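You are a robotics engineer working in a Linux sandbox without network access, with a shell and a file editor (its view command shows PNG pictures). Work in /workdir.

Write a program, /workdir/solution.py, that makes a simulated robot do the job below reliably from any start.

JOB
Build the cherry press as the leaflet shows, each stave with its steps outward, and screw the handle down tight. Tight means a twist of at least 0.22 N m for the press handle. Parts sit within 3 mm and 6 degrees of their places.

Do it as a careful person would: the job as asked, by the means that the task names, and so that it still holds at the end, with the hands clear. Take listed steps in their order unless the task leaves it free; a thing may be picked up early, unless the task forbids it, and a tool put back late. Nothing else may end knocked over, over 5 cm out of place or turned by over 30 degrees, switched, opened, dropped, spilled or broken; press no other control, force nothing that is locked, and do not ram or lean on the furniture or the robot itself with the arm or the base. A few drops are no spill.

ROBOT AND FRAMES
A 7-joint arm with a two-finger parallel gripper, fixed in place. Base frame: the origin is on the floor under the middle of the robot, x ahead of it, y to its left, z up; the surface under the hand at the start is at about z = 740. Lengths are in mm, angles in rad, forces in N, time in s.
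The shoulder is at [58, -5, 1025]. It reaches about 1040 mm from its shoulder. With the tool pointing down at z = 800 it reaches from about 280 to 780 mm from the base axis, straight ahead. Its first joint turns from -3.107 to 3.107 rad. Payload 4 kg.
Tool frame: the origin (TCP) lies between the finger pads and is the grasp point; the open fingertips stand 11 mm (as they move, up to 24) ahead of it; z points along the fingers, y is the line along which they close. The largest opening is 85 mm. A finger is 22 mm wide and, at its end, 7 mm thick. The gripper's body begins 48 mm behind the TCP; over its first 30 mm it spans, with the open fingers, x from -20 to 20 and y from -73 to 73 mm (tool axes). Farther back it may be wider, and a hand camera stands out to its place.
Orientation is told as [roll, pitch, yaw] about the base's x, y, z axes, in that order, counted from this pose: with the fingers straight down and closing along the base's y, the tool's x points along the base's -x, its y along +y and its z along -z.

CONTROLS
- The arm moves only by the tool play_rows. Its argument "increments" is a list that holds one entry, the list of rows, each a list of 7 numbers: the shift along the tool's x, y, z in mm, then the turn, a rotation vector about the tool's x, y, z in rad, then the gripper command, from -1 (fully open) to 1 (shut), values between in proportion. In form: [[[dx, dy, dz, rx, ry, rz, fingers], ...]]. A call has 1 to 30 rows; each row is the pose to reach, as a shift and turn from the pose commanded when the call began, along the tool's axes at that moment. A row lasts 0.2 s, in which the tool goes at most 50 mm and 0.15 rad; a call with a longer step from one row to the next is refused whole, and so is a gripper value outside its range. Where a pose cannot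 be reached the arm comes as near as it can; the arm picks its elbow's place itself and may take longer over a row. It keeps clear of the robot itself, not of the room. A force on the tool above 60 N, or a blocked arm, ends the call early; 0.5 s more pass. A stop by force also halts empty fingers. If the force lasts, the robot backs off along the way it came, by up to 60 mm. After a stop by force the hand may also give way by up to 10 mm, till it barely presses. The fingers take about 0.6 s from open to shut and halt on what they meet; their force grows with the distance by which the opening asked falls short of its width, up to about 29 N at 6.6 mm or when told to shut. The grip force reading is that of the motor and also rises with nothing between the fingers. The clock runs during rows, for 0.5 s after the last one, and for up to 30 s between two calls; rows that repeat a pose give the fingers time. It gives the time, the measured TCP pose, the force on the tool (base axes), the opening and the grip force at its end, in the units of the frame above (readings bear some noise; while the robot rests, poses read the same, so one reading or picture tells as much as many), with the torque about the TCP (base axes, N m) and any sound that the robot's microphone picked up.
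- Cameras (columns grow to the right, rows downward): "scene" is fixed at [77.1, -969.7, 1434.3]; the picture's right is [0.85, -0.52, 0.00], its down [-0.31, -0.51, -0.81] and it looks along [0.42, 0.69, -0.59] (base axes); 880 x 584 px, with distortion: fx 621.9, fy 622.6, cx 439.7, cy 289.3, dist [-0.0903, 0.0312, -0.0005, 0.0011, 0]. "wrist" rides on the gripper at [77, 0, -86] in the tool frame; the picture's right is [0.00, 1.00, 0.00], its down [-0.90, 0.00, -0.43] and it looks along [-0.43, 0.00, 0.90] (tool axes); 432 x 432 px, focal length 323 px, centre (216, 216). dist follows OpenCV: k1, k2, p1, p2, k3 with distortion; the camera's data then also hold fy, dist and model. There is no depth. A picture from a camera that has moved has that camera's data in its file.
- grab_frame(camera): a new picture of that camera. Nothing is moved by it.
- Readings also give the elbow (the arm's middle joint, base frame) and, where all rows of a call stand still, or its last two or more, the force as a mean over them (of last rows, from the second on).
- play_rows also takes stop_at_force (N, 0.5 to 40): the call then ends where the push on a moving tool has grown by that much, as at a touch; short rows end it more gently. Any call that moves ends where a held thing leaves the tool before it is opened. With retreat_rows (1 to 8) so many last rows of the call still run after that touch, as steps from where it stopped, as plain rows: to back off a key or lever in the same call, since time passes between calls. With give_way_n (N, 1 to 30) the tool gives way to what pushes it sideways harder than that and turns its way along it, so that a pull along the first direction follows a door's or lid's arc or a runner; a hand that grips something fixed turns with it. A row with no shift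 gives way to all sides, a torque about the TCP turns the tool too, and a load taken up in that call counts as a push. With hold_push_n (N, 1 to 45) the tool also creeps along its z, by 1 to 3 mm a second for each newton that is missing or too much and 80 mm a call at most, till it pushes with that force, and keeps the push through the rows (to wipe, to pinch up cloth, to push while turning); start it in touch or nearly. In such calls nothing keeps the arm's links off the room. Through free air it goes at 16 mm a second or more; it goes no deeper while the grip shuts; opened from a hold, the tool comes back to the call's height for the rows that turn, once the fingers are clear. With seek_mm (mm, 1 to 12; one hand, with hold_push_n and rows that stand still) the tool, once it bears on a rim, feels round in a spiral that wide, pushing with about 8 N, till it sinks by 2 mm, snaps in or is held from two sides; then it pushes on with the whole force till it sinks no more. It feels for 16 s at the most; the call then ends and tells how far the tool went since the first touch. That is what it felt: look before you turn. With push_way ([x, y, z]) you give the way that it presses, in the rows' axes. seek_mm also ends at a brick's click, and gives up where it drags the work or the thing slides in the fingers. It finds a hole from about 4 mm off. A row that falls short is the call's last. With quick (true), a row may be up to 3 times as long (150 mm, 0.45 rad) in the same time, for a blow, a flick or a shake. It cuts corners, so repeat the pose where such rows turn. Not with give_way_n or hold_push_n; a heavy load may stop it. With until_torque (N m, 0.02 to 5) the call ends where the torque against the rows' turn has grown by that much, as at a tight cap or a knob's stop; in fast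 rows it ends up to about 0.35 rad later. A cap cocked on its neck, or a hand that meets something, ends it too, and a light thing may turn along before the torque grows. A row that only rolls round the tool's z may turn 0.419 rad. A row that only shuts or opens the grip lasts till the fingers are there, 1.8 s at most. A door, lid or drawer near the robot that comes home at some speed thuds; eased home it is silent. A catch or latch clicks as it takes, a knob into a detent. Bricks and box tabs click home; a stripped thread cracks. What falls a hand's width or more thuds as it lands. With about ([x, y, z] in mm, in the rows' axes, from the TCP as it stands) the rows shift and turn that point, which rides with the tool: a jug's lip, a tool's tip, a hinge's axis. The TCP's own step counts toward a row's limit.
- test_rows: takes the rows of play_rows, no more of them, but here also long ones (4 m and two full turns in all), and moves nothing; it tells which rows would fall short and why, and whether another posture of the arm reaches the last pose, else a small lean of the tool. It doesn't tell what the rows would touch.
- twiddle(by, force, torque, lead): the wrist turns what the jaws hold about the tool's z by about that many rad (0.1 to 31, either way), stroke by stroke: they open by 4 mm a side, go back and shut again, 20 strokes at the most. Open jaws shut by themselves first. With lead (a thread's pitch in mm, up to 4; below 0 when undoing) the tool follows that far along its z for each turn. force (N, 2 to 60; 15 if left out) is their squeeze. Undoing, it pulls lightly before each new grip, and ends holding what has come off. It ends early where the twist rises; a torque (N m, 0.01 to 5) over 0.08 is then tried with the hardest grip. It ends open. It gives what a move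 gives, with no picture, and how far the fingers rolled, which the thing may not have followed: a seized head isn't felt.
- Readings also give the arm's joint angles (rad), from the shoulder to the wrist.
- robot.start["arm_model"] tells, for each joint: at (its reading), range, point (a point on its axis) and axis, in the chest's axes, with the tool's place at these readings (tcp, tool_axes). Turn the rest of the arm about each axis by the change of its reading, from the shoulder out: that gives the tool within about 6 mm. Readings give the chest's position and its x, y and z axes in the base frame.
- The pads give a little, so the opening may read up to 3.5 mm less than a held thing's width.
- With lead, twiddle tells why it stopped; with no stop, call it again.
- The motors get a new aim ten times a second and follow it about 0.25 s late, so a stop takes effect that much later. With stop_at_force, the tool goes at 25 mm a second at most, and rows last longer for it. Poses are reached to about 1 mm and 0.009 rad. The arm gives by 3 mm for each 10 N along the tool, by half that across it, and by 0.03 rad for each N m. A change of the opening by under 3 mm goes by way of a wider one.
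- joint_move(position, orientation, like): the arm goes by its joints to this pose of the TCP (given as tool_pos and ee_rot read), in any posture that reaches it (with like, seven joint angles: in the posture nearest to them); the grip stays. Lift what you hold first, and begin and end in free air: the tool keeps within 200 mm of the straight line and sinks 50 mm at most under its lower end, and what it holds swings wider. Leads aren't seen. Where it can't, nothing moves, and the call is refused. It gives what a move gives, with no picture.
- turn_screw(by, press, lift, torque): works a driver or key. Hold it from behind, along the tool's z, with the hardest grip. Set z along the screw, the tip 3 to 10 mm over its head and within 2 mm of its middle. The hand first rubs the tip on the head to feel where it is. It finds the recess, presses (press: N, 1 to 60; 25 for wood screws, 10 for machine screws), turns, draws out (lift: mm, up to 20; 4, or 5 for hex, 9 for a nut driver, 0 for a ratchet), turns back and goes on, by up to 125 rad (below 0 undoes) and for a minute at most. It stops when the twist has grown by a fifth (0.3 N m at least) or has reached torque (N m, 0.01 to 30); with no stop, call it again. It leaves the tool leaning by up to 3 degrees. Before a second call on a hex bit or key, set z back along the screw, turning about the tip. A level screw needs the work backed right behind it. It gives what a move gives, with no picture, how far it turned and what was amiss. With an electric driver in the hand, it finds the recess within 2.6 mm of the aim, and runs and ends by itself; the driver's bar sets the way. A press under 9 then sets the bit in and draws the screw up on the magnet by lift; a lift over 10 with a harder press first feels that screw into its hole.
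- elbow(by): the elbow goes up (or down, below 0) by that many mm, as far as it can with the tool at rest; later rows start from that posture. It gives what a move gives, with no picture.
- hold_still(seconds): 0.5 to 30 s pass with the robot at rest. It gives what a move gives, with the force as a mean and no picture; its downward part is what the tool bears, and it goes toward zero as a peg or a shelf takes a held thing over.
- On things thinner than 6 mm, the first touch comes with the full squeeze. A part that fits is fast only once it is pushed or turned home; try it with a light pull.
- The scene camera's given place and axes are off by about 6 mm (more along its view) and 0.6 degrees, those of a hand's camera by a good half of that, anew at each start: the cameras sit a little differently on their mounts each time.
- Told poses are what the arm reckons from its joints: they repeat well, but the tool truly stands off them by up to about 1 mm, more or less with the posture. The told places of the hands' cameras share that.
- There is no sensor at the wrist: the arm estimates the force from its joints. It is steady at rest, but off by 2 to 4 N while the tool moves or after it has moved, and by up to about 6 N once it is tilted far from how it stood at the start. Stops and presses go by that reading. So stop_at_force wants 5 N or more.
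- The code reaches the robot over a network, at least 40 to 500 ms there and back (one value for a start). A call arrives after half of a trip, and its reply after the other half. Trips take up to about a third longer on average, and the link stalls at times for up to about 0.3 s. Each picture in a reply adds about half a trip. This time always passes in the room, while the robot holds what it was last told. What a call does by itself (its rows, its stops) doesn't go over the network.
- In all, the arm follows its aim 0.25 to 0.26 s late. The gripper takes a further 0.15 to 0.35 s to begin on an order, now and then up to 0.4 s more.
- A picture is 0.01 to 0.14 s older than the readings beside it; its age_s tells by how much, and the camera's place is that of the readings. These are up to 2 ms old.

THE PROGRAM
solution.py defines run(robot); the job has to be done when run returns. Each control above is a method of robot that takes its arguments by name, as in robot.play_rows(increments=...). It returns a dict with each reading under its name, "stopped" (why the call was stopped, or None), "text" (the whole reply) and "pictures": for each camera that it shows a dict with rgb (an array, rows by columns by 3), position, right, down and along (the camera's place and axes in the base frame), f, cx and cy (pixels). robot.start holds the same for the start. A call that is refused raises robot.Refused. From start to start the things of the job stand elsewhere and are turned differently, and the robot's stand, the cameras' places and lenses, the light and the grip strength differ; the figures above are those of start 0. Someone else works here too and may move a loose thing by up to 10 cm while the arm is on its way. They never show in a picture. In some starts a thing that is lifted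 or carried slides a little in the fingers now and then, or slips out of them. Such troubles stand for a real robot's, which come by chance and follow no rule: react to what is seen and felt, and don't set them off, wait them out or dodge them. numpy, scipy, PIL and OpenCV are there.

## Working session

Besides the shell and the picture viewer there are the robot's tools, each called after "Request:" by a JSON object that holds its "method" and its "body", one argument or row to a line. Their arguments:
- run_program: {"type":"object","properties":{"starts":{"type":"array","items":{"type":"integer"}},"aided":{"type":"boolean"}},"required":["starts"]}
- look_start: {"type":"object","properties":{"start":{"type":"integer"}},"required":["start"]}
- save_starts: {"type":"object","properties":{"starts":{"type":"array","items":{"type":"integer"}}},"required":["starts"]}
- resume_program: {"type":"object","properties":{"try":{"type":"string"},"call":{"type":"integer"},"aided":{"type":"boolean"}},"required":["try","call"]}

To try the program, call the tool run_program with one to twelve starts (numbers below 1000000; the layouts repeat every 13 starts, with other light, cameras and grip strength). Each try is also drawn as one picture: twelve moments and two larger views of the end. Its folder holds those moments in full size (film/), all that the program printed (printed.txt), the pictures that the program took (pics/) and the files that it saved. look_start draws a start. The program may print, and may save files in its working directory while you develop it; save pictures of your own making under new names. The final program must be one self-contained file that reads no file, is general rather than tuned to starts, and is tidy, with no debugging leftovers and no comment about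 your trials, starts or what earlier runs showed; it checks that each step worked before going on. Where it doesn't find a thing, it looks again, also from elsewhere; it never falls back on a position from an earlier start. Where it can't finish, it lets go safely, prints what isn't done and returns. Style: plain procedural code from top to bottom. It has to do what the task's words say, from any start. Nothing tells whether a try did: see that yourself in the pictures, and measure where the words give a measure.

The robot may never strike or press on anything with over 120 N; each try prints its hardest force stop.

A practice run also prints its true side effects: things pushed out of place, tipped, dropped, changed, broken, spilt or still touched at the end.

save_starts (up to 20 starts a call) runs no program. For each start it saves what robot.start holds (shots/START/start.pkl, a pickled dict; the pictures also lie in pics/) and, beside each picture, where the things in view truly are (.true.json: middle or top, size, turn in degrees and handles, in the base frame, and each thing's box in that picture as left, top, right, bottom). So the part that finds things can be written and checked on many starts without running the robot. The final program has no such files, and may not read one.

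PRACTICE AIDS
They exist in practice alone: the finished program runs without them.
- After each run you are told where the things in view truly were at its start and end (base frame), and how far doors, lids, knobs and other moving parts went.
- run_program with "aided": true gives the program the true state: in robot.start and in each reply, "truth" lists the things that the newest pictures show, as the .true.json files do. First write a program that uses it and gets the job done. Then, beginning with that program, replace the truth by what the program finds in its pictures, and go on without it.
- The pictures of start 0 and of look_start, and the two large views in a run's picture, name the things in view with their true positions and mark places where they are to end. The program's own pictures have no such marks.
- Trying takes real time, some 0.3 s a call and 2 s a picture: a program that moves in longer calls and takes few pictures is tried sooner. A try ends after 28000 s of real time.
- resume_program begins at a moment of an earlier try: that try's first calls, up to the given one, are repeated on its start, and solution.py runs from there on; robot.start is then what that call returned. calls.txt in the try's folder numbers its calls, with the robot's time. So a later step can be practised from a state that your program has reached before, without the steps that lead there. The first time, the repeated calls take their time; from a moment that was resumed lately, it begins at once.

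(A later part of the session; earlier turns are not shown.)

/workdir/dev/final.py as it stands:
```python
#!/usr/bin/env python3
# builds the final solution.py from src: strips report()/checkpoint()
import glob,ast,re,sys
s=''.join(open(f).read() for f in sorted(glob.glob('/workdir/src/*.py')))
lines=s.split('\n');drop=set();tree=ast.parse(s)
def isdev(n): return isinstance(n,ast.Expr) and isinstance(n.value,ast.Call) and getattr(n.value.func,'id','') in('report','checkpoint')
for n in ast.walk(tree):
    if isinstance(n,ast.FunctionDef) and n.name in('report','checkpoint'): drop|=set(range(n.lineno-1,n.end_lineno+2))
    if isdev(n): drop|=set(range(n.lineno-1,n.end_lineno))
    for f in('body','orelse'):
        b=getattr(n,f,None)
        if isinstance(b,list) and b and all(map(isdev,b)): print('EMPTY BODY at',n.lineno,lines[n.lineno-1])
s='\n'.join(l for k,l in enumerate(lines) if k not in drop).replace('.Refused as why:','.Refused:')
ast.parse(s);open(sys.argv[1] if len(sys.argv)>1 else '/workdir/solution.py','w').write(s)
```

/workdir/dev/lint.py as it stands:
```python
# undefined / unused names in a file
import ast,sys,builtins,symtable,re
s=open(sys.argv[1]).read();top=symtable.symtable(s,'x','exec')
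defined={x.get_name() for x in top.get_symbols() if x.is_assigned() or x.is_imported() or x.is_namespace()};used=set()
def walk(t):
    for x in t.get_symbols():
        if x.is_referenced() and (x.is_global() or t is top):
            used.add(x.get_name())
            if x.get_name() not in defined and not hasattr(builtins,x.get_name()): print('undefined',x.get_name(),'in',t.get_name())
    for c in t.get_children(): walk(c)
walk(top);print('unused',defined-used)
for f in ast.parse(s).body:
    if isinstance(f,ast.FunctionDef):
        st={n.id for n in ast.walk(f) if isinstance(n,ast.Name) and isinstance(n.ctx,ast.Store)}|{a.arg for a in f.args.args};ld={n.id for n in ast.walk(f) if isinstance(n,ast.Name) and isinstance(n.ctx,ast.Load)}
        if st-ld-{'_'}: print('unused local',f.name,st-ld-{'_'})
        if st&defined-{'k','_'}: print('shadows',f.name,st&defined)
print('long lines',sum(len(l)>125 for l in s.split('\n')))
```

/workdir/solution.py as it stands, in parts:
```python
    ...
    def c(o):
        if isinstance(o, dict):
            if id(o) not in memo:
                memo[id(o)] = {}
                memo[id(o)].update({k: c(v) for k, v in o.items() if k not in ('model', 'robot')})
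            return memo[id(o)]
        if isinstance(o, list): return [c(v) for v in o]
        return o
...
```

Request:
{"method": "run_program", "body": {
  "starts": [180,181,182,183,184,185,186,187,188,189,191,192]
}}

```text
start 180: the program ran to its end; ended at 1765 s after 894 calls; force stops 0; side effects: none; picture: runs/028_start180/film.png
truly, at the start (base frame, mm): cherry press pan middle [486.0, 265.0, 844.0], turned -44.0 degrees; oak stave middle [555.0, 431.0, 749.0], turned -100.0 degrees; oak stave middle [443.0, 409.0, 749.0], turned 113.0 degrees; oak stave middle [160.0, 455.0, 749.0], turned -148.0 degrees; oak stave middle [153.0, 545.0, 754.0], turned -5.0 degrees; oak stave middle [510.0, 501.0, 757.0], turned -84.0 degrees; oak stave middle [487.0, 667.0, 749.0], turned 79.0 degrees; oak stave middle [345.0, 306.0, 749.0], turned 135.0 degrees; oak stave middle [620.0, 387.0, 749.0], turned -87.0 degrees; wide hoop middle [596.0, 73.0, 748.0], turned -50.0 degrees; narrow hoop middle [731.0, 167.0, 748.0], turned 135.0 degrees; pressing plunger middle [827.0, -43.0, 790.0], turned -140.0 degrees; spacer block middle [206.0, 323.0, 748.0], turned 138.0 degrees; spacer block middle [102.0, 413.0, 748.0], turned -78.0 degrees; thrust collar middle [415.0, 104.0, 746.0], turned 79.0 degrees; press handle middle [722.0, -137.0, 756.0], turned 122.0 degrees
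truly, at the end (base frame, mm): cherry press pan middle [486.0, 265.0, 844.0], turned -44.0 degrees; oak stave middle [497.0, 218.0, 844.0], turned -179.0 degrees; oak stave middle [455.0, 315.0, 844.0], turned 46.0 degrees; oak stave middle [553.0, 277.0, 844.0], turned -89.0 degrees; oak stave middle [536.0, 316.0, 845.0], turned -44.0 degrees; oak stave middle [456.0, 234.0, 845.0], turned 136.0 degrees; oak stave middle [537.0, 236.0, 844.0], turned -134.0 degrees; oak stave middle [439.0, 274.0, 844.0], turned 91.0 degrees; wide hoop middle [496.0, 275.0, 830.0], turned -44.0 degrees; narrow hoop middle [495.0, 275.0, 875.0], turned 136.0 degrees; pressing plunger middle [497.0, 275.0, 840.0], turned -94.0 degrees; spacer block middle [496.0, 275.0, 898.0], turned 136.0 degrees; spacer block middle [497.0, 275.0, 914.0], turned -134.0 degrees; thrust collar middle [497.0, 275.0, 928.0], turned 102.0 degrees; press handle middle [496.0, 275.0, 950.0], turned 129.0 degrees; stave holder middle [320.0, 487.0, 749.0], turned -45.0 degrees
The press is built and its handle is tight.
calls 893 real 2709 cpu 163

start 181: the program ran to its end; ended at 1734 s after 933 calls; force stops 0; side effects: none; picture: runs/028_start181/film.png
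truly, at the start (base frame, mm): cherry press pan middle [549.0, 393.0, 844.0], turned -49.0 degrees; oak stave middle [341.0, 797.0, 749.0], turned 150.0 degrees; oak stave middle [229.0, 392.0, 749.0], turned -117.0 degrees; oak stave middle [419.0, 471.0, 749.0], turned 135.0 degrees; oak stave middle [169.0, 700.0, 756.0], turned -64.0 degrees; oak stave middle [517.0, 701.0, 749.0], turned 117.0 degrees; oak stave middle [128.0, 644.0, 749.0], turned 152.0 degrees; oak stave middle [154.0, 461.0, 749.0], turned -40.0 degrees; oak stave middle [448.0, 227.0, 749.0], turned 111.0 degrees; wide hoop middle [582.0, 126.0, 748.0], turned -49.0 degrees; narrow hoop middle [731.0, 233.0, 748.0], turned 138.0 degrees; pressing plunger middle [915.0, 93.0, 790.0], turned 158.0 degrees; spacer block middle [307.0, 393.0, 748.0], turned -52.0 degrees; spacer block middle [140.0, 521.0, 748.0], turned 68.0 degrees; thrust collar middle [348.0, 278.0, 746.0], turned 72.0 degrees; press handle middle [780.0, -17.0, 756.0], turned -152.0 degrees
truly, at the end (base frame, mm): cherry press pan middle [549.0, 393.0, 844.0], turned -49.0 degrees; oak stave middle [557.0, 345.0, 844.0], turned 177.0 degrees; oak stave middle [617.0, 399.0, 844.0], turned -94.0 degrees; oak stave middle [504.0, 406.0, 844.0], turned 87.0 degrees; oak stave middle [518.0, 365.0, 845.0], turned 131.0 degrees; oak stave middle [602.0, 440.0, 845.0], turned -49.0 degrees; oak stave middle [564.0, 459.0, 844.0], turned -4.0 degrees; oak stave middle [598.0, 359.0, 844.0], turned -139.0 degrees; oak stave middle [523.0, 445.0, 844.0], turned 42.0 degrees; wide hoop middle [561.0, 402.0, 830.0], turned -49.0 degrees; narrow hoop middle [561.0, 402.0, 875.0], turned 131.0 degrees; pressing plunger middle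 [561.0, 402.0, 840.0], turned -160.0 degrees; spacer block middle [561.0, 402.0, 898.0], turned -49.0 degrees; spacer block middle [561.0, 402.0, 914.0], turned 41.0 degrees; thrust collar middle [561.0, 402.0, 928.0], turned 80.0 degrees; press handle middle [560.0, 402.0, 950.0], turned -110.0 degrees
The press is built and its handle is tight.
calls 932 real 2658 cpu 168

start 182: the program ran to its end; ended at 1584 s after 928 calls; force stops 0; side effects: none; picture: runs/028_start182/film.png
truly, at the start (base frame, mm): cherry press pan middle [592.0, -177.0, 844.0], turned 87.0 degrees; oak stave middle [455.0, 108.0, 747.0], turned 154.0 degrees; oak stave middle [771.0, -98.0, 749.0], turned 105.0 degrees; oak stave middle [783.0, 83.0, 749.0], turned 43.0 degrees; oak stave middle [485.0, 33.0, 749.0], turned 13.0 degrees; oak stave middle [466.0, 166.0, 763.0], turned -16.0 degrees; oak stave middle [665.0, 247.0, 749.0], turned -113.0 degrees; oak stave middle [830.0, 86.0, 757.0], turned -59.0 degrees; oak stave middle [423.0, -117.0, 749.0], turned -92.0 degrees; wide hoop middle [433.0, -476.0, 748.0], turned 70.0 degrees; narrow hoop middle [645.0, -380.0, 748.0], turned -90.0 degrees; pressing plunger middle [724.0, -582.0, 790.0], turned -76.0 degrees; spacer block middle [387.0, 132.0, 748.0], turned 178.0 degrees; spacer block middle [492.0, 317.0, 748.0], turned -156.0 degrees; thrust collar middle [411.0, -259.0, 746.0], turned -64.0 degrees; press handle middle [553.0, -671.0, 756.0], turned 128.0 degrees
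truly, at the end (base frame, mm): cherry press pan middle [592.0, -177.0, 844.0], turned 87.0 degrees; oak stave middle [621.0, -137.0, 844.0], turned -48.0 degrees; oak stave middle [581.0, -119.0, 844.0], turned -3.0 degrees; oak stave middle [536.0, -214.0, 844.0], turned 133.0 degrees; oak stave middle [541.0, -133.0, 844.0], turned 42.0 degrees; oak stave middle [521.0, -173.0, 845.0], turned 87.0 degrees; oak stave middle [617.0, -218.0, 844.0], turned -138.0 degrees; oak stave middle [635.0, -179.0, 845.0], turned -93.0 degrees; oak stave middle [575.0, -233.0, 844.0], turned 176.0 degrees; wide hoop middle [579.0, -175.0, 830.0], turned 87.0 degrees; narrow hoop middle [579.0, -176.0, 875.0], turned -93.0 degrees; pressing plunger middle [578.0, -176.0, 840.0], turned 7.0 degrees; spacer block middle [579.0, -177.0, 914.0], turned 177.0 degrees; spacer block middle [579.0, -176.0, 898.0], turned 87.0 degrees; thrust collar middle [578.0, -176.0, 928.0], turned -42.0 degrees; press handle middle [578.0, -176.0, 950.0], turned -159.0 degrees
The press is built and its handle is tight.
calls 928 real 2476 cpu 152

start 183: the program ran to its end; ended at 1902 s after 990 calls; force stops 0; side effects: none; picture: runs/028_start183/film.png
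truly, at the start (base frame, mm): cherry press pan middle [689.0, 55.0, 844.0], turned -89.0 degrees; oak stave middle [908.0, 347.0, 749.0], turned -24.0 degrees; oak stave middle [581.0, 319.0, 759.0], turned 160.0 degrees; oak stave middle [685.0, 459.0, 749.0], turned -104.0 degrees; oak stave middle [717.0, 190.0, 749.0], turned -92.0 degrees; oak stave middle [738.0, 495.0, 749.0], turned -109.0 degrees; oak stave middle [578.0, 260.0, 749.0], turned -13.0 degrees; oak stave middle [468.0, 262.0, 749.0], turned -165.0 degrees; oak stave middle [649.0, 223.0, 767.0], turned 171.0 degrees; wide hoop middle [568.0, -169.0, 748.0], turned 2.0 degrees; narrow hoop middle [765.0, -152.0, 748.0], turned -96.0 degrees; pressing plunger middle [701.0, -338.0, 790.0], turned 111.0 degrees; spacer block middle [512.0, 143.0, 748.0], turned -152.0 degrees; spacer block middle [549.0, 445.0, 748.0], turned 69.0 degrees; thrust collar middle [501.0, -38.0, 746.0], turned -72.0 degrees; press handle middle [574.0, -483.0, 756.0], turned -29.0 degrees
truly, at the end (base frame, mm): cherry press pan middle [689.0, 55.0, 844.0], turned -89.0 degrees; oak stave middle [662.0, 95.0, 844.0], turned 46.0 degrees; oak stave middle [702.0, 112.0, 844.0], turned 2.0 degrees; oak stave middle [705.0, -2.0, 844.0], turned -178.0 degrees; oak stave middle [743.0, 97.0, 844.0], turned -44.0 degrees; oak stave middle [663.0, 15.0, 844.0], turned 136.0 degrees; oak stave middle [744.0, 16.0, 844.0], turned -134.0 degrees; oak stave middle [760.0, 56.0, 845.0], turned -89.0 degrees; oak stave middle [646.0, 54.0, 845.0], turned 91.0 degrees; wide hoop middle [704.0, 55.0, 830.0], turned 92.0 degrees; narrow hoop middle [703.0, 56.0, 875.0], turned -89.0 degrees; pressing plunger middle [703.0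, 55.0, 840.0], turned 153.0 degrees; spacer block middle [704.0, 56.0, 914.0], turned -179.0 degrees; spacer block middle [703.0, 55.0, 898.0], turned 91.0 degrees; thrust collar middle [704.0, 56.0, 928.0], turned -70.0 degrees; press handle middle [703.0, 56.0, 950.0], turned 22.0 degrees
The stave slipped out of the fingers.
The stave slipped out of the fingers.
The press is built and its handle is tight.
calls 986 real 2882 cpu 199

start 184: the program ran to its end; ended at 1937 s after 951 calls; force stops 0; side effects: none; picture: runs/028_start184/film.png
truly, at the start (base frame, mm): cherry press pan middle [466.0, 366.0, 844.0], turned -41.0 degrees; oak stave middle [44.0, 483.0, 749.0], turned -71.0 degrees; oak stave middle [578.0, 523.0, 749.0], turned 79.0 degrees; oak stave middle [314.0, 794.0, 749.0], turned 102.0 degrees; oak stave middle [472.0, 591.0, 749.0], turned -30.0 degrees; oak stave middle [121.0, 497.0, 760.0], turned -36.0 degrees; oak stave middle [59.0, 677.0, 749.0], turned 36.0 degrees; oak stave middle [176.0, 349.0, 749.0], turned -70.0 degrees; oak stave middle [472.0, 512.0, 749.0], turned 77.0 degrees; wide hoop middle [542.0, 127.0, 748.0], turned -30.0 degrees; narrow hoop middle [657.0, 264.0, 748.0], turned -46.0 degrees; pressing plunger middle [848.0, 186.0, 790.0], turned -123.0 degrees; spacer block middle [234.0, 447.0, 748.0], turned -38.0 degrees; spacer block middle [125.0, 449.0, 748.0], turned 146.0 degrees; thrust collar middle [326.0, 261.0, 746.0], turned -29.0 degrees; press handle middle [733.0, -17.0, 756.0], turned 97.0 degrees
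truly, at the end (base frame, mm): cherry press pan middle [466.0, 366.0, 844.0], turned -41.0 degrees; oak stave middle [478.0, 319.0, 844.0], turned -176.0 degrees; oak stave middle [418.0, 373.0, 844.0], turned 94.0 degrees; oak stave middle [532.0, 379.0, 844.0], turned -86.0 degrees; oak stave middle [512.0, 419.0, 845.0], turned -41.0 degrees; oak stave middle [437.0, 334.0, 845.0], turned 139.0 degrees; oak stave middle [432.0, 413.0, 844.0], turned 49.0 degrees; oak stave middle [471.0, 433.0, 844.0], turned 4.0 degrees; oak stave middle [518.0, 338.0, 844.0], turned -131.0 degrees; wide hoop middle [475.0, 376.0, 830.0], turned -41.0 degrees; narrow hoop middle [474.0, 376.0, 875.0], turned -41.0 degrees; pressing plunger middle [475.0, 376.0, 840.0], turned -78.0 degrees; spacer block middle [475.0, 376.0, 914.0], turned -131.0 degrees; spacer block middle [475.0, 377.0, 898.0], turned 139.0 degrees; thrust collar middle [475.0, 376.0, 928.0], turned -16.0 degrees; press handle middle [475.0, 376.0, 950.0], turned 105.0 degrees
The press is built and its handle is tight.
calls 934 real 2771 cpu 160

start 185: the program ran to its end; ended at 1686 s after 896 calls; force stops 0; side effects: none; picture: runs/028_start185/film.png
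truly, at the start (base frame, mm): cherry press pan middle [520.0, 238.0, 844.0], turned -45.0 degrees; oak stave middle [127.0, 344.0, 749.0], turned -108.0 degrees; oak stave middle [618.0, 371.0, 749.0], turned -25.0 degrees; oak stave middle [226.0, 603.0, 749.0], turned -148.0 degrees; oak stave middle [585.0, 484.0, 755.0], turned -147.0 degrees; oak stave middle [284.0, 616.0, 757.0], turned 77.0 degrees; oak stave middle [405.0, 139.0, 749.0], turned -20.0 degrees; oak stave middle [578.0, 444.0, 749.0], turned 149.0 degrees; oak stave middle [577.0, 60.0, 749.0], turned -16.0 degrees; wide hoop middle [663.0, -76.0, 748.0], turned 127.0 degrees; narrow hoop middle [745.0, 134.0, 748.0], turned -126.0 degrees; pressing plunger middle [847.0, 18.0, 790.0], turned 86.0 degrees; spacer block middle [260.0, 259.0, 748.0], turned 11.0 degrees; spacer block middle [144.0, 430.0, 748.0], turned 60.0 degrees; thrust collar middle [370.0, 145.0, 746.0], turned 118.0 degrees; press handle middle [812.0, -188.0, 756.0], turned 120.0 degrees
truly, at the end (base frame, mm): cherry press pan middle [520.0, 238.0, 844.0], turned -45.0 degrees; oak stave middle [473.0, 248.0, 844.0], turned 90.0 degrees; oak stave middle [491.0, 288.0, 845.0], turned 45.0 degrees; oak stave middle [490.0, 207.0, 845.0], turned 135.0 degrees; oak stave middle [531.0, 305.0, 844.0], turned 0.0 degrees; oak stave middle [571.0, 287.0, 845.0], turned -45.0 degrees; oak stave middle [588.0, 247.0, 844.0], turned -90.0 degrees; oak stave middle [531.0, 190.0, 844.0], turned 180.0 degrees; oak stave middle [570.0, 207.0, 844.0], turned -135.0 degrees; wide hoop middle [530.0, 248.0, 830.0], turned 135.0 degrees; narrow hoop middle [531.0, 248.0, 875.0], turned -45.0 degrees; pressing plunger middle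 [531.0, 247.0, 840.0], turned 155.0 degrees; spacer block middle [532.0, 248.0, 914.0], turned 45.0 degrees; spacer block middle [532.0, 247.0, 898.0], turned -45.0 degrees; thrust collar middle [531.0, 247.0, 928.0], turned 121.0 degrees; press handle middle [530.0, 247.0, 950.0], turned 132.0 degrees
The press is built and its handle is tight.
calls 893 real 2520 cpu 157

start 186: the program ran to its end; ended at 1613 s after 956 calls; force stops 0; side effects: none; picture: runs/028_start186/film.png
truly, at the start (base frame, mm): cherry press pan middle [492.0, -40.0, 844.0], turned -90.0 degrees; oak stave middle [616.0, 411.0, 749.0], turned 91.0 degrees; oak stave middle [750.0, 157.0, 749.0], turned 5.0 degrees; oak stave middle [668.0, 262.0, 757.0], turned -42.0 degrees; oak stave middle [537.0, 342.0, 759.0], turned 165.0 degrees; oak stave middle [699.0, 183.0, 747.0], turned -169.0 degrees; oak stave middle [323.0, 225.0, 749.0], turned -93.0 degrees; oak stave middle [711.0, -36.0, 749.0], turned -44.0 degrees; wide hoop middle [368.0, -309.0, 748.0], turned -6.0 degrees; narrow hoop middle [569.0, -323.0, 748.0], turned -80.0 degrees; pressing plunger middle [556.0, -559.0, 790.0], turned 53.0 degrees; spacer block middle [321.0, 53.0, 748.0], turned -164.0 degrees; spacer block middle [329.0, 308.0, 748.0], turned 65.0 degrees; thrust collar middle [298.0, -73.0, 746.0], turned 80.0 degrees; press handle middle [412.0, -573.0, 756.0], turned -136.0 degrees
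truly, at the end (base frame, mm): cherry press pan middle [492.0, -40.0, 844.0], turned -90.0 degrees; oak stave middle [546.0, -80.0, 844.0], turned -135.0 degrees; oak stave middle [466.0, 0.0, 844.0], turned 45.0 degrees; oak stave middle [546.0, 0.0, 844.0], turned -45.0 degrees; oak stave middle [563.0, -40.0, 845.0], turned -90.0 degrees; oak stave middle [507.0, -97.0, 844.0], turned -179.0 degrees; oak stave middle [466.0, -80.0, 844.0], turned 136.0 degrees; oak stave middle [506.0, 17.0, 845.0], turned 0.0 degrees; oak stave middle [449.0, -40.0, 845.0], turned 90.0 degrees; wide hoop middle [505.0, -39.0, 830.0], turned 90.0 degrees; narrow hoop middle [506.0, -40.0, 875.0], turned -90.0 degrees; pressing plunger middle [506.0, -40.0, 840.0], turned 152.0 degrees; spacer block middle [505.0, -40.0, 898.0], turned 90.0 degrees; spacer block middle [506.0, -41.0, 914.0], turned 0.0 degrees; thrust collar middle [506.0, -40.0, 928.0], turned 95.0 degrees; press handle middle [506.0, -40.0, 950.0], turned -120.0 degrees
The stave slipped out of the fingers.
The wide hoop slipped out of the fingers.
The press is built and its handle is tight.
calls 956 real 2521 cpu 156

start 187: the program ran to its end; ended at 1972 s after 900 calls; force stops 0; side effects: none; picture: runs/028_start187/film.png
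truly, at the start (base frame, mm): cherry press pan middle [381.0, -388.0, 844.0], turned -135.0 degrees; oak stave middle [370.0, -271.0, 749.0], turned -58.0 degrees; oak stave middle [644.0, -350.0, 758.0], turned -149.0 degrees; oak stave middle [503.0, -302.0, 761.0], turned 138.0 degrees; oak stave middle [742.0, -330.0, 749.0], turned -80.0 degrees; oak stave middle [411.0, -83.0, 749.0], turned 107.0 degrees; oak stave middle [757.0, -218.0, 749.0], turned 111.0 degrees; oak stave middle [575.0, -450.0, 749.0], turned -114.0 degrees; oak stave middle [258.0, -281.0, 749.0], turned 118.0 degrees; wide hoop middle [145.0, -446.0, 748.0], turned -25.0 degrees; narrow hoop middle [272.0, -589.0, 748.0], turned -137.0 degrees; pressing plunger middle [124.0, -766.0, 790.0], turned -71.0 degrees; spacer block middle [436.0, -153.0, 748.0], turned -132.0 degrees; spacer block middle [581.0, -24.0, 748.0], turned 22.0 degrees; thrust collar middle [368.0, -195.0, 746.0], turned -53.0 degrees; press handle middle [-4.0, -577.0, 756.0], turned 39.0 degrees
truly, at the end (base frame, mm): cherry press pan middle [381.0, -388.0, 844.0], turned -135.0 degrees; oak stave middle [389.0, -455.0, 844.0], turned 179.0 degrees; oak stave middle [430.0, -439.0, 845.0], turned -136.0 degrees; oak stave middle [350.0, -358.0, 845.0], turned 44.0 degrees; oak stave middle [390.0, -342.0, 844.0], turned 0.0 degrees; oak stave middle [350.0, -439.0, 844.0], turned 134.0 degrees; oak stave middle [431.0, -359.0, 845.0], turned -45.0 degrees; oak stave middle [447.0, -399.0, 844.0], turned -90.0 degrees; oak stave middle [333.0, -399.0, 844.0], turned 90.0 degrees; wide hoop middle [390.0, -399.0, 830.0], turned 45.0 degrees; narrow hoop middle [390.0, -400.0, 875.0], turned -135.0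 degrees; pressing plunger middle [390.0, -399.0, 840.0], turned -36.0 degrees; spacer block middle [390.0, -399.0, 898.0], turned -136.0 degrees; spacer block middle [390.0, -399.0, 914.0], turned -45.0 degrees; thrust collar middle [390.0, -398.0, 928.0], turned -65.0 degrees; press handle middle [390.0, -398.0, 950.0], turned 159.0 degrees
The handle slipped out of the fingers.
The press is built and its handle is tight.
calls 900 real 2844 cpu 168

start 188: the program ran to its end; ended at 1652 s after 947 calls; force stops 0; side effects: none; picture: runs/028_start188/film.png
truly, at the start (base frame, mm): cherry press pan middle [450.0, 379.0, 844.0], turned -45.0 degrees; oak stave middle [437.0, 544.0, 749.0], turned -32.0 degrees; oak stave middle [312.0, 782.0, 749.0], turned 110.0 degrees; oak stave middle [130.0, 711.0, 749.0], turned -43.0 degrees; oak stave middle [325.0, 451.0, 749.0], turned -45.0 degrees; oak stave middle [605.0, 569.0, 749.0], turned 13.0 degrees; oak stave middle [201.0, 401.0, 749.0], turned -92.0 degrees; oak stave middle [206.0, 478.0, 749.0], turned -157.0 degrees; oak stave middle [601.0, 441.0, 752.0], turned -42.0 degrees; wide hoop middle [505.0, 176.0, 748.0], turned -138.0 degrees; narrow hoop middle [739.0, 243.0, 748.0], turned 140.0 degrees; pressing plunger middle [725.0, -78.0, 790.0], turned -123.0 degrees; spacer block middle [323.0, 292.0, 748.0], turned 145.0 degrees; spacer block middle [92.0, 550.0, 748.0], turned -149.0 degrees; thrust collar middle [101.0, 436.0, 746.0], turned 0.0 degrees; press handle middle [622.0, 40.0, 756.0], turned -121.0 degrees
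truly, at the end (base frame, mm): cherry press pan middle [450.0, 379.0, 844.0], turned -45.0 degrees; oak stave middle [460.0, 332.0, 844.0], turned 180.0 degrees; oak stave middle [500.0, 349.0, 845.0], turned -135.0 degrees; oak stave middle [420.0, 429.0, 845.0], turned 45.0 degrees; oak stave middle [516.0, 389.0, 844.0], turned -90.0 degrees; oak stave middle [460.0, 445.0, 844.0], turned 0.0 degrees; oak stave middle [403.0, 389.0, 844.0], turned 90.0 degrees; oak stave middle [500.0, 428.0, 845.0], turned -45.0 degrees; oak stave middle [420.0, 349.0, 845.0], turned 135.0 degrees; wide hoop middle [460.0, 388.0, 830.0], turned -46.0 degrees; narrow hoop middle [460.0, 388.0, 875.0], turned 135.0 degrees; pressing plunger middle [460.0, 388.0, 840.0], turned -52.0 degrees; spacer block middle [460.0, 388.0, 898.0], turned 135.0 degrees; spacer block middle [461.0, 389.0, 914.0], turned -135.0 degrees; thrust collar middle [460.0, 389.0, 928.0], turned -46.0 degrees; press handle middle [460.0, 389.0, 950.0], turned -113.0 degrees
The press is built and its handle is tight.
calls 947 real 2505 cpu 175

start 189: the program ran to its end; ended at 1826 s after 853 calls; force stops 0; side effects: none; picture: runs/028_start189/film.png
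truly, at the start (base frame, mm): cherry press pan middle [561.0, 282.0, 844.0], turned -138.0 degrees; oak stave middle [366.0, 107.0, 749.0], turned 29.0 degrees; oak stave middle [530.0, 443.0, 747.0], turned 152.0 degrees; oak stave middle [297.0, 267.0, 749.0], turned -91.0 degrees; oak stave middle [146.0, 322.0, 749.0], turned 102.0 degrees; oak stave middle [451.0, 535.0, 747.0], turned -138.0 degrees; oak stave middle [169.0, 517.0, 749.0], turned 45.0 degrees; oak stave middle [575.0, 438.0, 747.0], turned -38.0 degrees; oak stave middle [217.0, 238.0, 749.0], turned 49.0 degrees; wide hoop middle [541.0, 13.0, 748.0], turned -45.0 degrees; narrow hoop middle [707.0, 123.0, 748.0], turned 62.0 degrees; pressing plunger middle [880.0, -20.0, 790.0], turned -166.0 degrees; spacer block middle [407.0, 206.0, 748.0], turned -49.0 degrees; spacer block middle [242.0, 390.0, 748.0], turned -48.0 degrees; thrust collar middle [410.0, 109.0, 746.0], turned 12.0 degrees; press handle middle [805.0, -85.0, 756.0], turned 130.0 degrees
truly, at the end (base frame, mm): cherry press pan middle [560.0, 282.0, 844.0], turned -138.0 degrees; oak stave middle [531.0, 313.0, 845.0], turned 42.0 degrees; oak stave middle [627.0, 268.0, 844.0], turned -93.0 degrees; oak stave middle [609.0, 229.0, 845.0], turned -138.0 degrees; oak stave middle [528.0, 233.0, 844.0], turned 131.0 degrees; oak stave middle [513.0, 274.0, 844.0], turned 87.0 degrees; oak stave middle [572.0, 328.0, 844.0], turned -3.0 degrees; oak stave middle [567.0, 214.0, 844.0], turned 177.0 degrees; oak stave middle [613.0, 309.0, 845.0], turned -48.0 degrees; wide hoop middle [569.0, 271.0, 830.0], turned -138.0 degrees; narrow hoop middle [569.0, 270.0, 875.0], turned 42.0 degrees; pressing plunger middle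 [570.0, 271.0, 840.0], turned -149.0 degrees; spacer block middle [570.0, 271.0, 914.0], turned -48.0 degrees; spacer block middle [570.0, 271.0, 898.0], turned -138.0 degrees; thrust collar middle [570.0, 272.0, 928.0], turned 33.0 degrees; press handle middle [570.0, 271.0, 950.0], turned 126.0 degrees
The press is built and its handle is tight.
calls 853 real 2634 cpu 154

start 191: the program ran to its end; ended at 1654 s after 957 calls; force stops 0; side effects: none; picture: runs/028_start191/film.png
truly, at the start (base frame, mm): cherry press pan middle [379.0, 450.0, 844.0], turned -45.0 degrees; oak stave middle [-7.0, 567.0, 749.0], turned 27.0 degrees; oak stave middle [270.0, 509.0, 749.0], turned 128.0 degrees; oak stave middle [155.0, 556.0, 749.0], turned 61.0 degrees; oak stave middle [265.0, 817.0, 749.0], turned 3.0 degrees; oak stave middle [81.0, 452.0, 749.0], turned 10.0 degrees; oak stave middle [493.0, 617.0, 749.0], turned 31.0 degrees; oak stave middle [416.0, 763.0, 749.0], turned -109.0 degrees; oak stave middle [176.0, 491.0, 749.0], turned -131.0 degrees; wide hoop middle [434.0, 197.0, 748.0], turned 13.0 degrees; narrow hoop middle [592.0, 368.0, 748.0], turned 47.0 degrees; pressing plunger middle [734.0, 232.0, 790.0], turned -29.0 degrees; spacer block middle [266.0, 327.0, 748.0], turned 158.0 degrees; spacer block middle [17.0, 700.0, 748.0], turned 58.0 degrees; thrust collar middle [193.0, 396.0, 746.0], turned -113.0 degrees; press handle middle [666.0, 99.0, 756.0], turned -47.0 degrees
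truly, at the end (base frame, mm): cherry press pan middle [379.0, 450.0, 844.0], turned -45.0 degrees; oak stave middle [332.0, 461.0, 844.0], turned 90.0 degrees; oak stave middle [389.0, 404.0, 844.0], turned -180.0 degrees; oak stave middle [349.0, 420.0, 845.0], turned 135.0 degrees; oak stave middle [429.0, 420.0, 844.0], turned -135.0 degrees; oak stave middle [430.0, 500.0, 845.0], turned -45.0 degrees; oak stave middle [349.0, 500.0, 845.0], turned 45.0 degrees; oak stave middle [389.0, 517.0, 844.0], turned 0.0 degrees; oak stave middle [446.0, 460.0, 844.0], turned -90.0 degrees; wide hoop middle [390.0, 461.0, 830.0], turned -45.0 degrees; narrow hoop middle [389.0, 460.0, 875.0], turned 135.0 degrees; pressing plunger middle [390.0, 460.0, 840.0], turned 18.0 degrees; spacer block middle [389.0, 461.0, 898.0], turned 135.0 degrees; spacer block middle [389.0, 461.0, 914.0], turned 45.0 degrees; thrust collar middle [389.0, 460.0, 928.0], turned -130.0 degrees; press handle middle [389.0, 460.0, 950.0], turned -51.0 degrees
The press is built and its handle is tight.
calls 955 real 2514 cpu 152

start 192: the program ran to its end; ended at 2302 s after 1086 calls; force stops 0; side effects: none; picture: runs/028_start192/film.png
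truly, at the start (base frame, mm): cherry press pan middle [628.0, -110.0, 844.0], turned -49.0 degrees; oak stave middle [932.0, 115.0, 749.0], turned 36.0 degrees; oak stave middle [902.0, -88.0, 749.0], turned 125.0 degrees; oak stave middle [741.0, -224.0, 749.0], turned 133.0 degrees; oak stave middle [942.0, 197.0, 749.0], turned 25.0 degrees; oak stave middle [566.0, 181.0, 749.0], turned -139.0 degrees; oak stave middle [510.0, 129.0, 749.0], turned 15.0 degrees; oak stave middle [639.0, 136.0, 749.0], turned 135.0 degrees; oak stave middle [435.0, -8.0, 749.0], turned 81.0 degrees; wide hoop middle [316.0, -210.0, 748.0], turned 51.0 degrees; narrow hoop middle [503.0, -315.0, 748.0], turned -68.0 degrees; pressing plunger middle [412.0, -479.0, 790.0], turned 147.0 degrees; spacer block middle [589.0, 60.0, 748.0], turned 23.0 degrees; spacer block middle [703.0, 232.0, 748.0], turned 11.0 degrees; thrust collar middle [776.0, 277.0, 746.0], turned -145.0 degrees; press handle middle [158.0, -418.0, 756.0], turned -12.0 degrees
truly, at the end (base frame, mm): cherry press pan middle [628.0, -110.0, 844.0], turned -49.0 degrees; oak stave middle [643.0, -45.0, 844.0], turned -4.0 degrees; oak stave middle [602.0, -58.0, 844.0], turned 41.0 degrees; oak stave middle [676.0, -144.0, 845.0], turned -139.0 degrees; oak stave middle [634.0, -157.0, 844.0], turned 176.0 degrees; oak stave middle [596.0, -139.0, 845.0], turned 131.0 degrees; oak stave middle [582.0, -97.0, 844.0], turned 86.0 degrees; oak stave middle [695.0, -105.0, 844.0], turned -94.0 degrees; oak stave middle [681.0, -64.0, 845.0], turned -49.0 degrees; wide hoop middle [638.0, -101.0, 830.0], turned 131.0 degrees; narrow hoop middle [638.0, -102.0, 875.0], turned -48.0 degrees; pressing plunger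 middle [638.0, -102.0, 840.0], turned -174.0 degrees; spacer block middle [639.0, -101.0, 914.0], turned 41.0 degrees; spacer block middle [638.0, -102.0, 898.0], turned -49.0 degrees; thrust collar middle [638.0, -102.0, 928.0], turned -169.0 degrees; press handle middle [639.0, -101.0, 950.0], turned 38.0 degrees
The stave slipped out of the fingers.
The press is built and its handle is tight.
calls 1078 real 3169 cpu 194
```

```bash
cd /workdir && python3 - <<'E'
import pickle,glob,numpy as np,re
for d in sorted(glob.glob('runs/028_*')):
    C=pickle.load(open(d+'/calls.pkl','rb'));st=pickle.load(open(sorted(glob.glob(d+'/state_*'))[-1],'rb'));idle=np.median(st['idle twists'])
    tw=[c[3]['moment'][2]-idle for c in C[-26:] if c[1]=='play_rows' and len(c[2]['increments'][0])==3 and abs(abs(c[2]['increments'][0][0][5])-.035)<.003]
    log=open(d+'/log.txt').read();snd=set(str(c[3].get('sound') or c[3].get('sounds')) for c in C[-26:])
    print(d[-3:],'last twists',np.round(tw[-5:],2),'rim landings',len(re.findall(r' high ',log)),'told',st['told mount'][:3,3].round(1),'max force %.0f'%max(np.linalg.norm(c[3]['force']) for c in C if 'force' in c[3]),snd)
E
diff -r src /tmp/src_028 && python3 dev/final.py && python3 dev/lint.py solution.py | grep -v rule_for; grep -c "report\|checkpoint\|pickle\|truth" solution.py; cp solution.py /tmp/solution_final_029.py; grep -n "^def told_mount" -A26 solution.py
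```

```text
180 last twists [0.48 0.72] rim landings 0 told [ 76.6   0.1 -85.7] max force 9 {'None'}
181 last twists [0.59] rim landings 0 told [ 76.4   0.3 -86. ] max force 8 {'None'}
182 last twists [0.37 0.83] rim landings 0 told [ 76.9  -0.2 -85.9] max force 9 {'None'}
183 last twists [0.34 0.46 0.83] rim landings 0 told [ 76.5   0.1 -85.9] max force 9 {'None'}
184 last twists [0.68] rim landings 0 told [ 76.7   0.3 -85.8] max force 8 {'None'}
185 last twists [0.46 0.64] rim landings 0 told [ 76.5  -0.1 -85.8] max force 10 {'None'}
186 last twists [0.66] rim landings 1 told [ 77.1  -0.2 -85.9] max force 9 {'None'}
187 last twists [0.19 0.58] rim landings 0 told [ 76.7  -0.5 -85.8] max force 10 {'None'}
188 last twists [0.22 0.18 0.22 0.38 0.74] rim landings 0 told [ 76.7  -0.4 -85.9] max force 9 {'None'}
189 last twists [0.66] rim landings 0 told [ 77.   -0.1 -85.8] max force 8 {'None'}
191 last twists [0.72] rim landings 0 told [ 76.6   0.3 -85.8] max force 9 {'None'}
192 last twists [0.57] rim landings 0 told [ 76.9  -0.5 -85.9] max force 9 {'None'}
unused {'run'}
long lines 0
0
1283:def told_mount():
1284-    """Where the robot reckons that its camera sits on the hand: a mean over the readings at a few steps upward."""
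1285-    places = []
1286-    for _ in range(10):
1287-        play([shift(z=2) @ S["aim"]] * 4)
1288-        picture = S["robot"].grab_frame(camera="wrist")["pictures"]["wrist"]
1289-        places.append(apply(inverse(S["tool"]), picture["position"]))
1290-    return frame(*CAMERA_AXES, np.mean(places, 0))
1291-
1292-
1293-def begin(robot):
1294-    S.clear()
1295-    S.update(robot=robot, fingers=-1.0, held=None, tight=False, things=[], clutter=np.zeros((0, 3)))
1296-    S["scene mount"] = np.eye(4)
1297-    note(robot.start)
1298-    S["aim"] = S["tool"]
1299-    learn_arm(robot.start)
1300-    S["mount"] = S["told mount"] = told_mount()
1301-    glide(shift(z=max(5, 1120 - S["tool"][2, 3])) @ S["tool"])
1302-    for height in (45, 0, 100):
1303-        T = shift(z=height) @ survey_pose(heading(S["tool"][:2, 3] - S["shoulder"][:2]), False)
1304-        if swing_to(joints_for(T)):
1305-            break
1306-
1307-
1308-def built():
1309-    return [item for item in S["things"] if "seat" in item]
```

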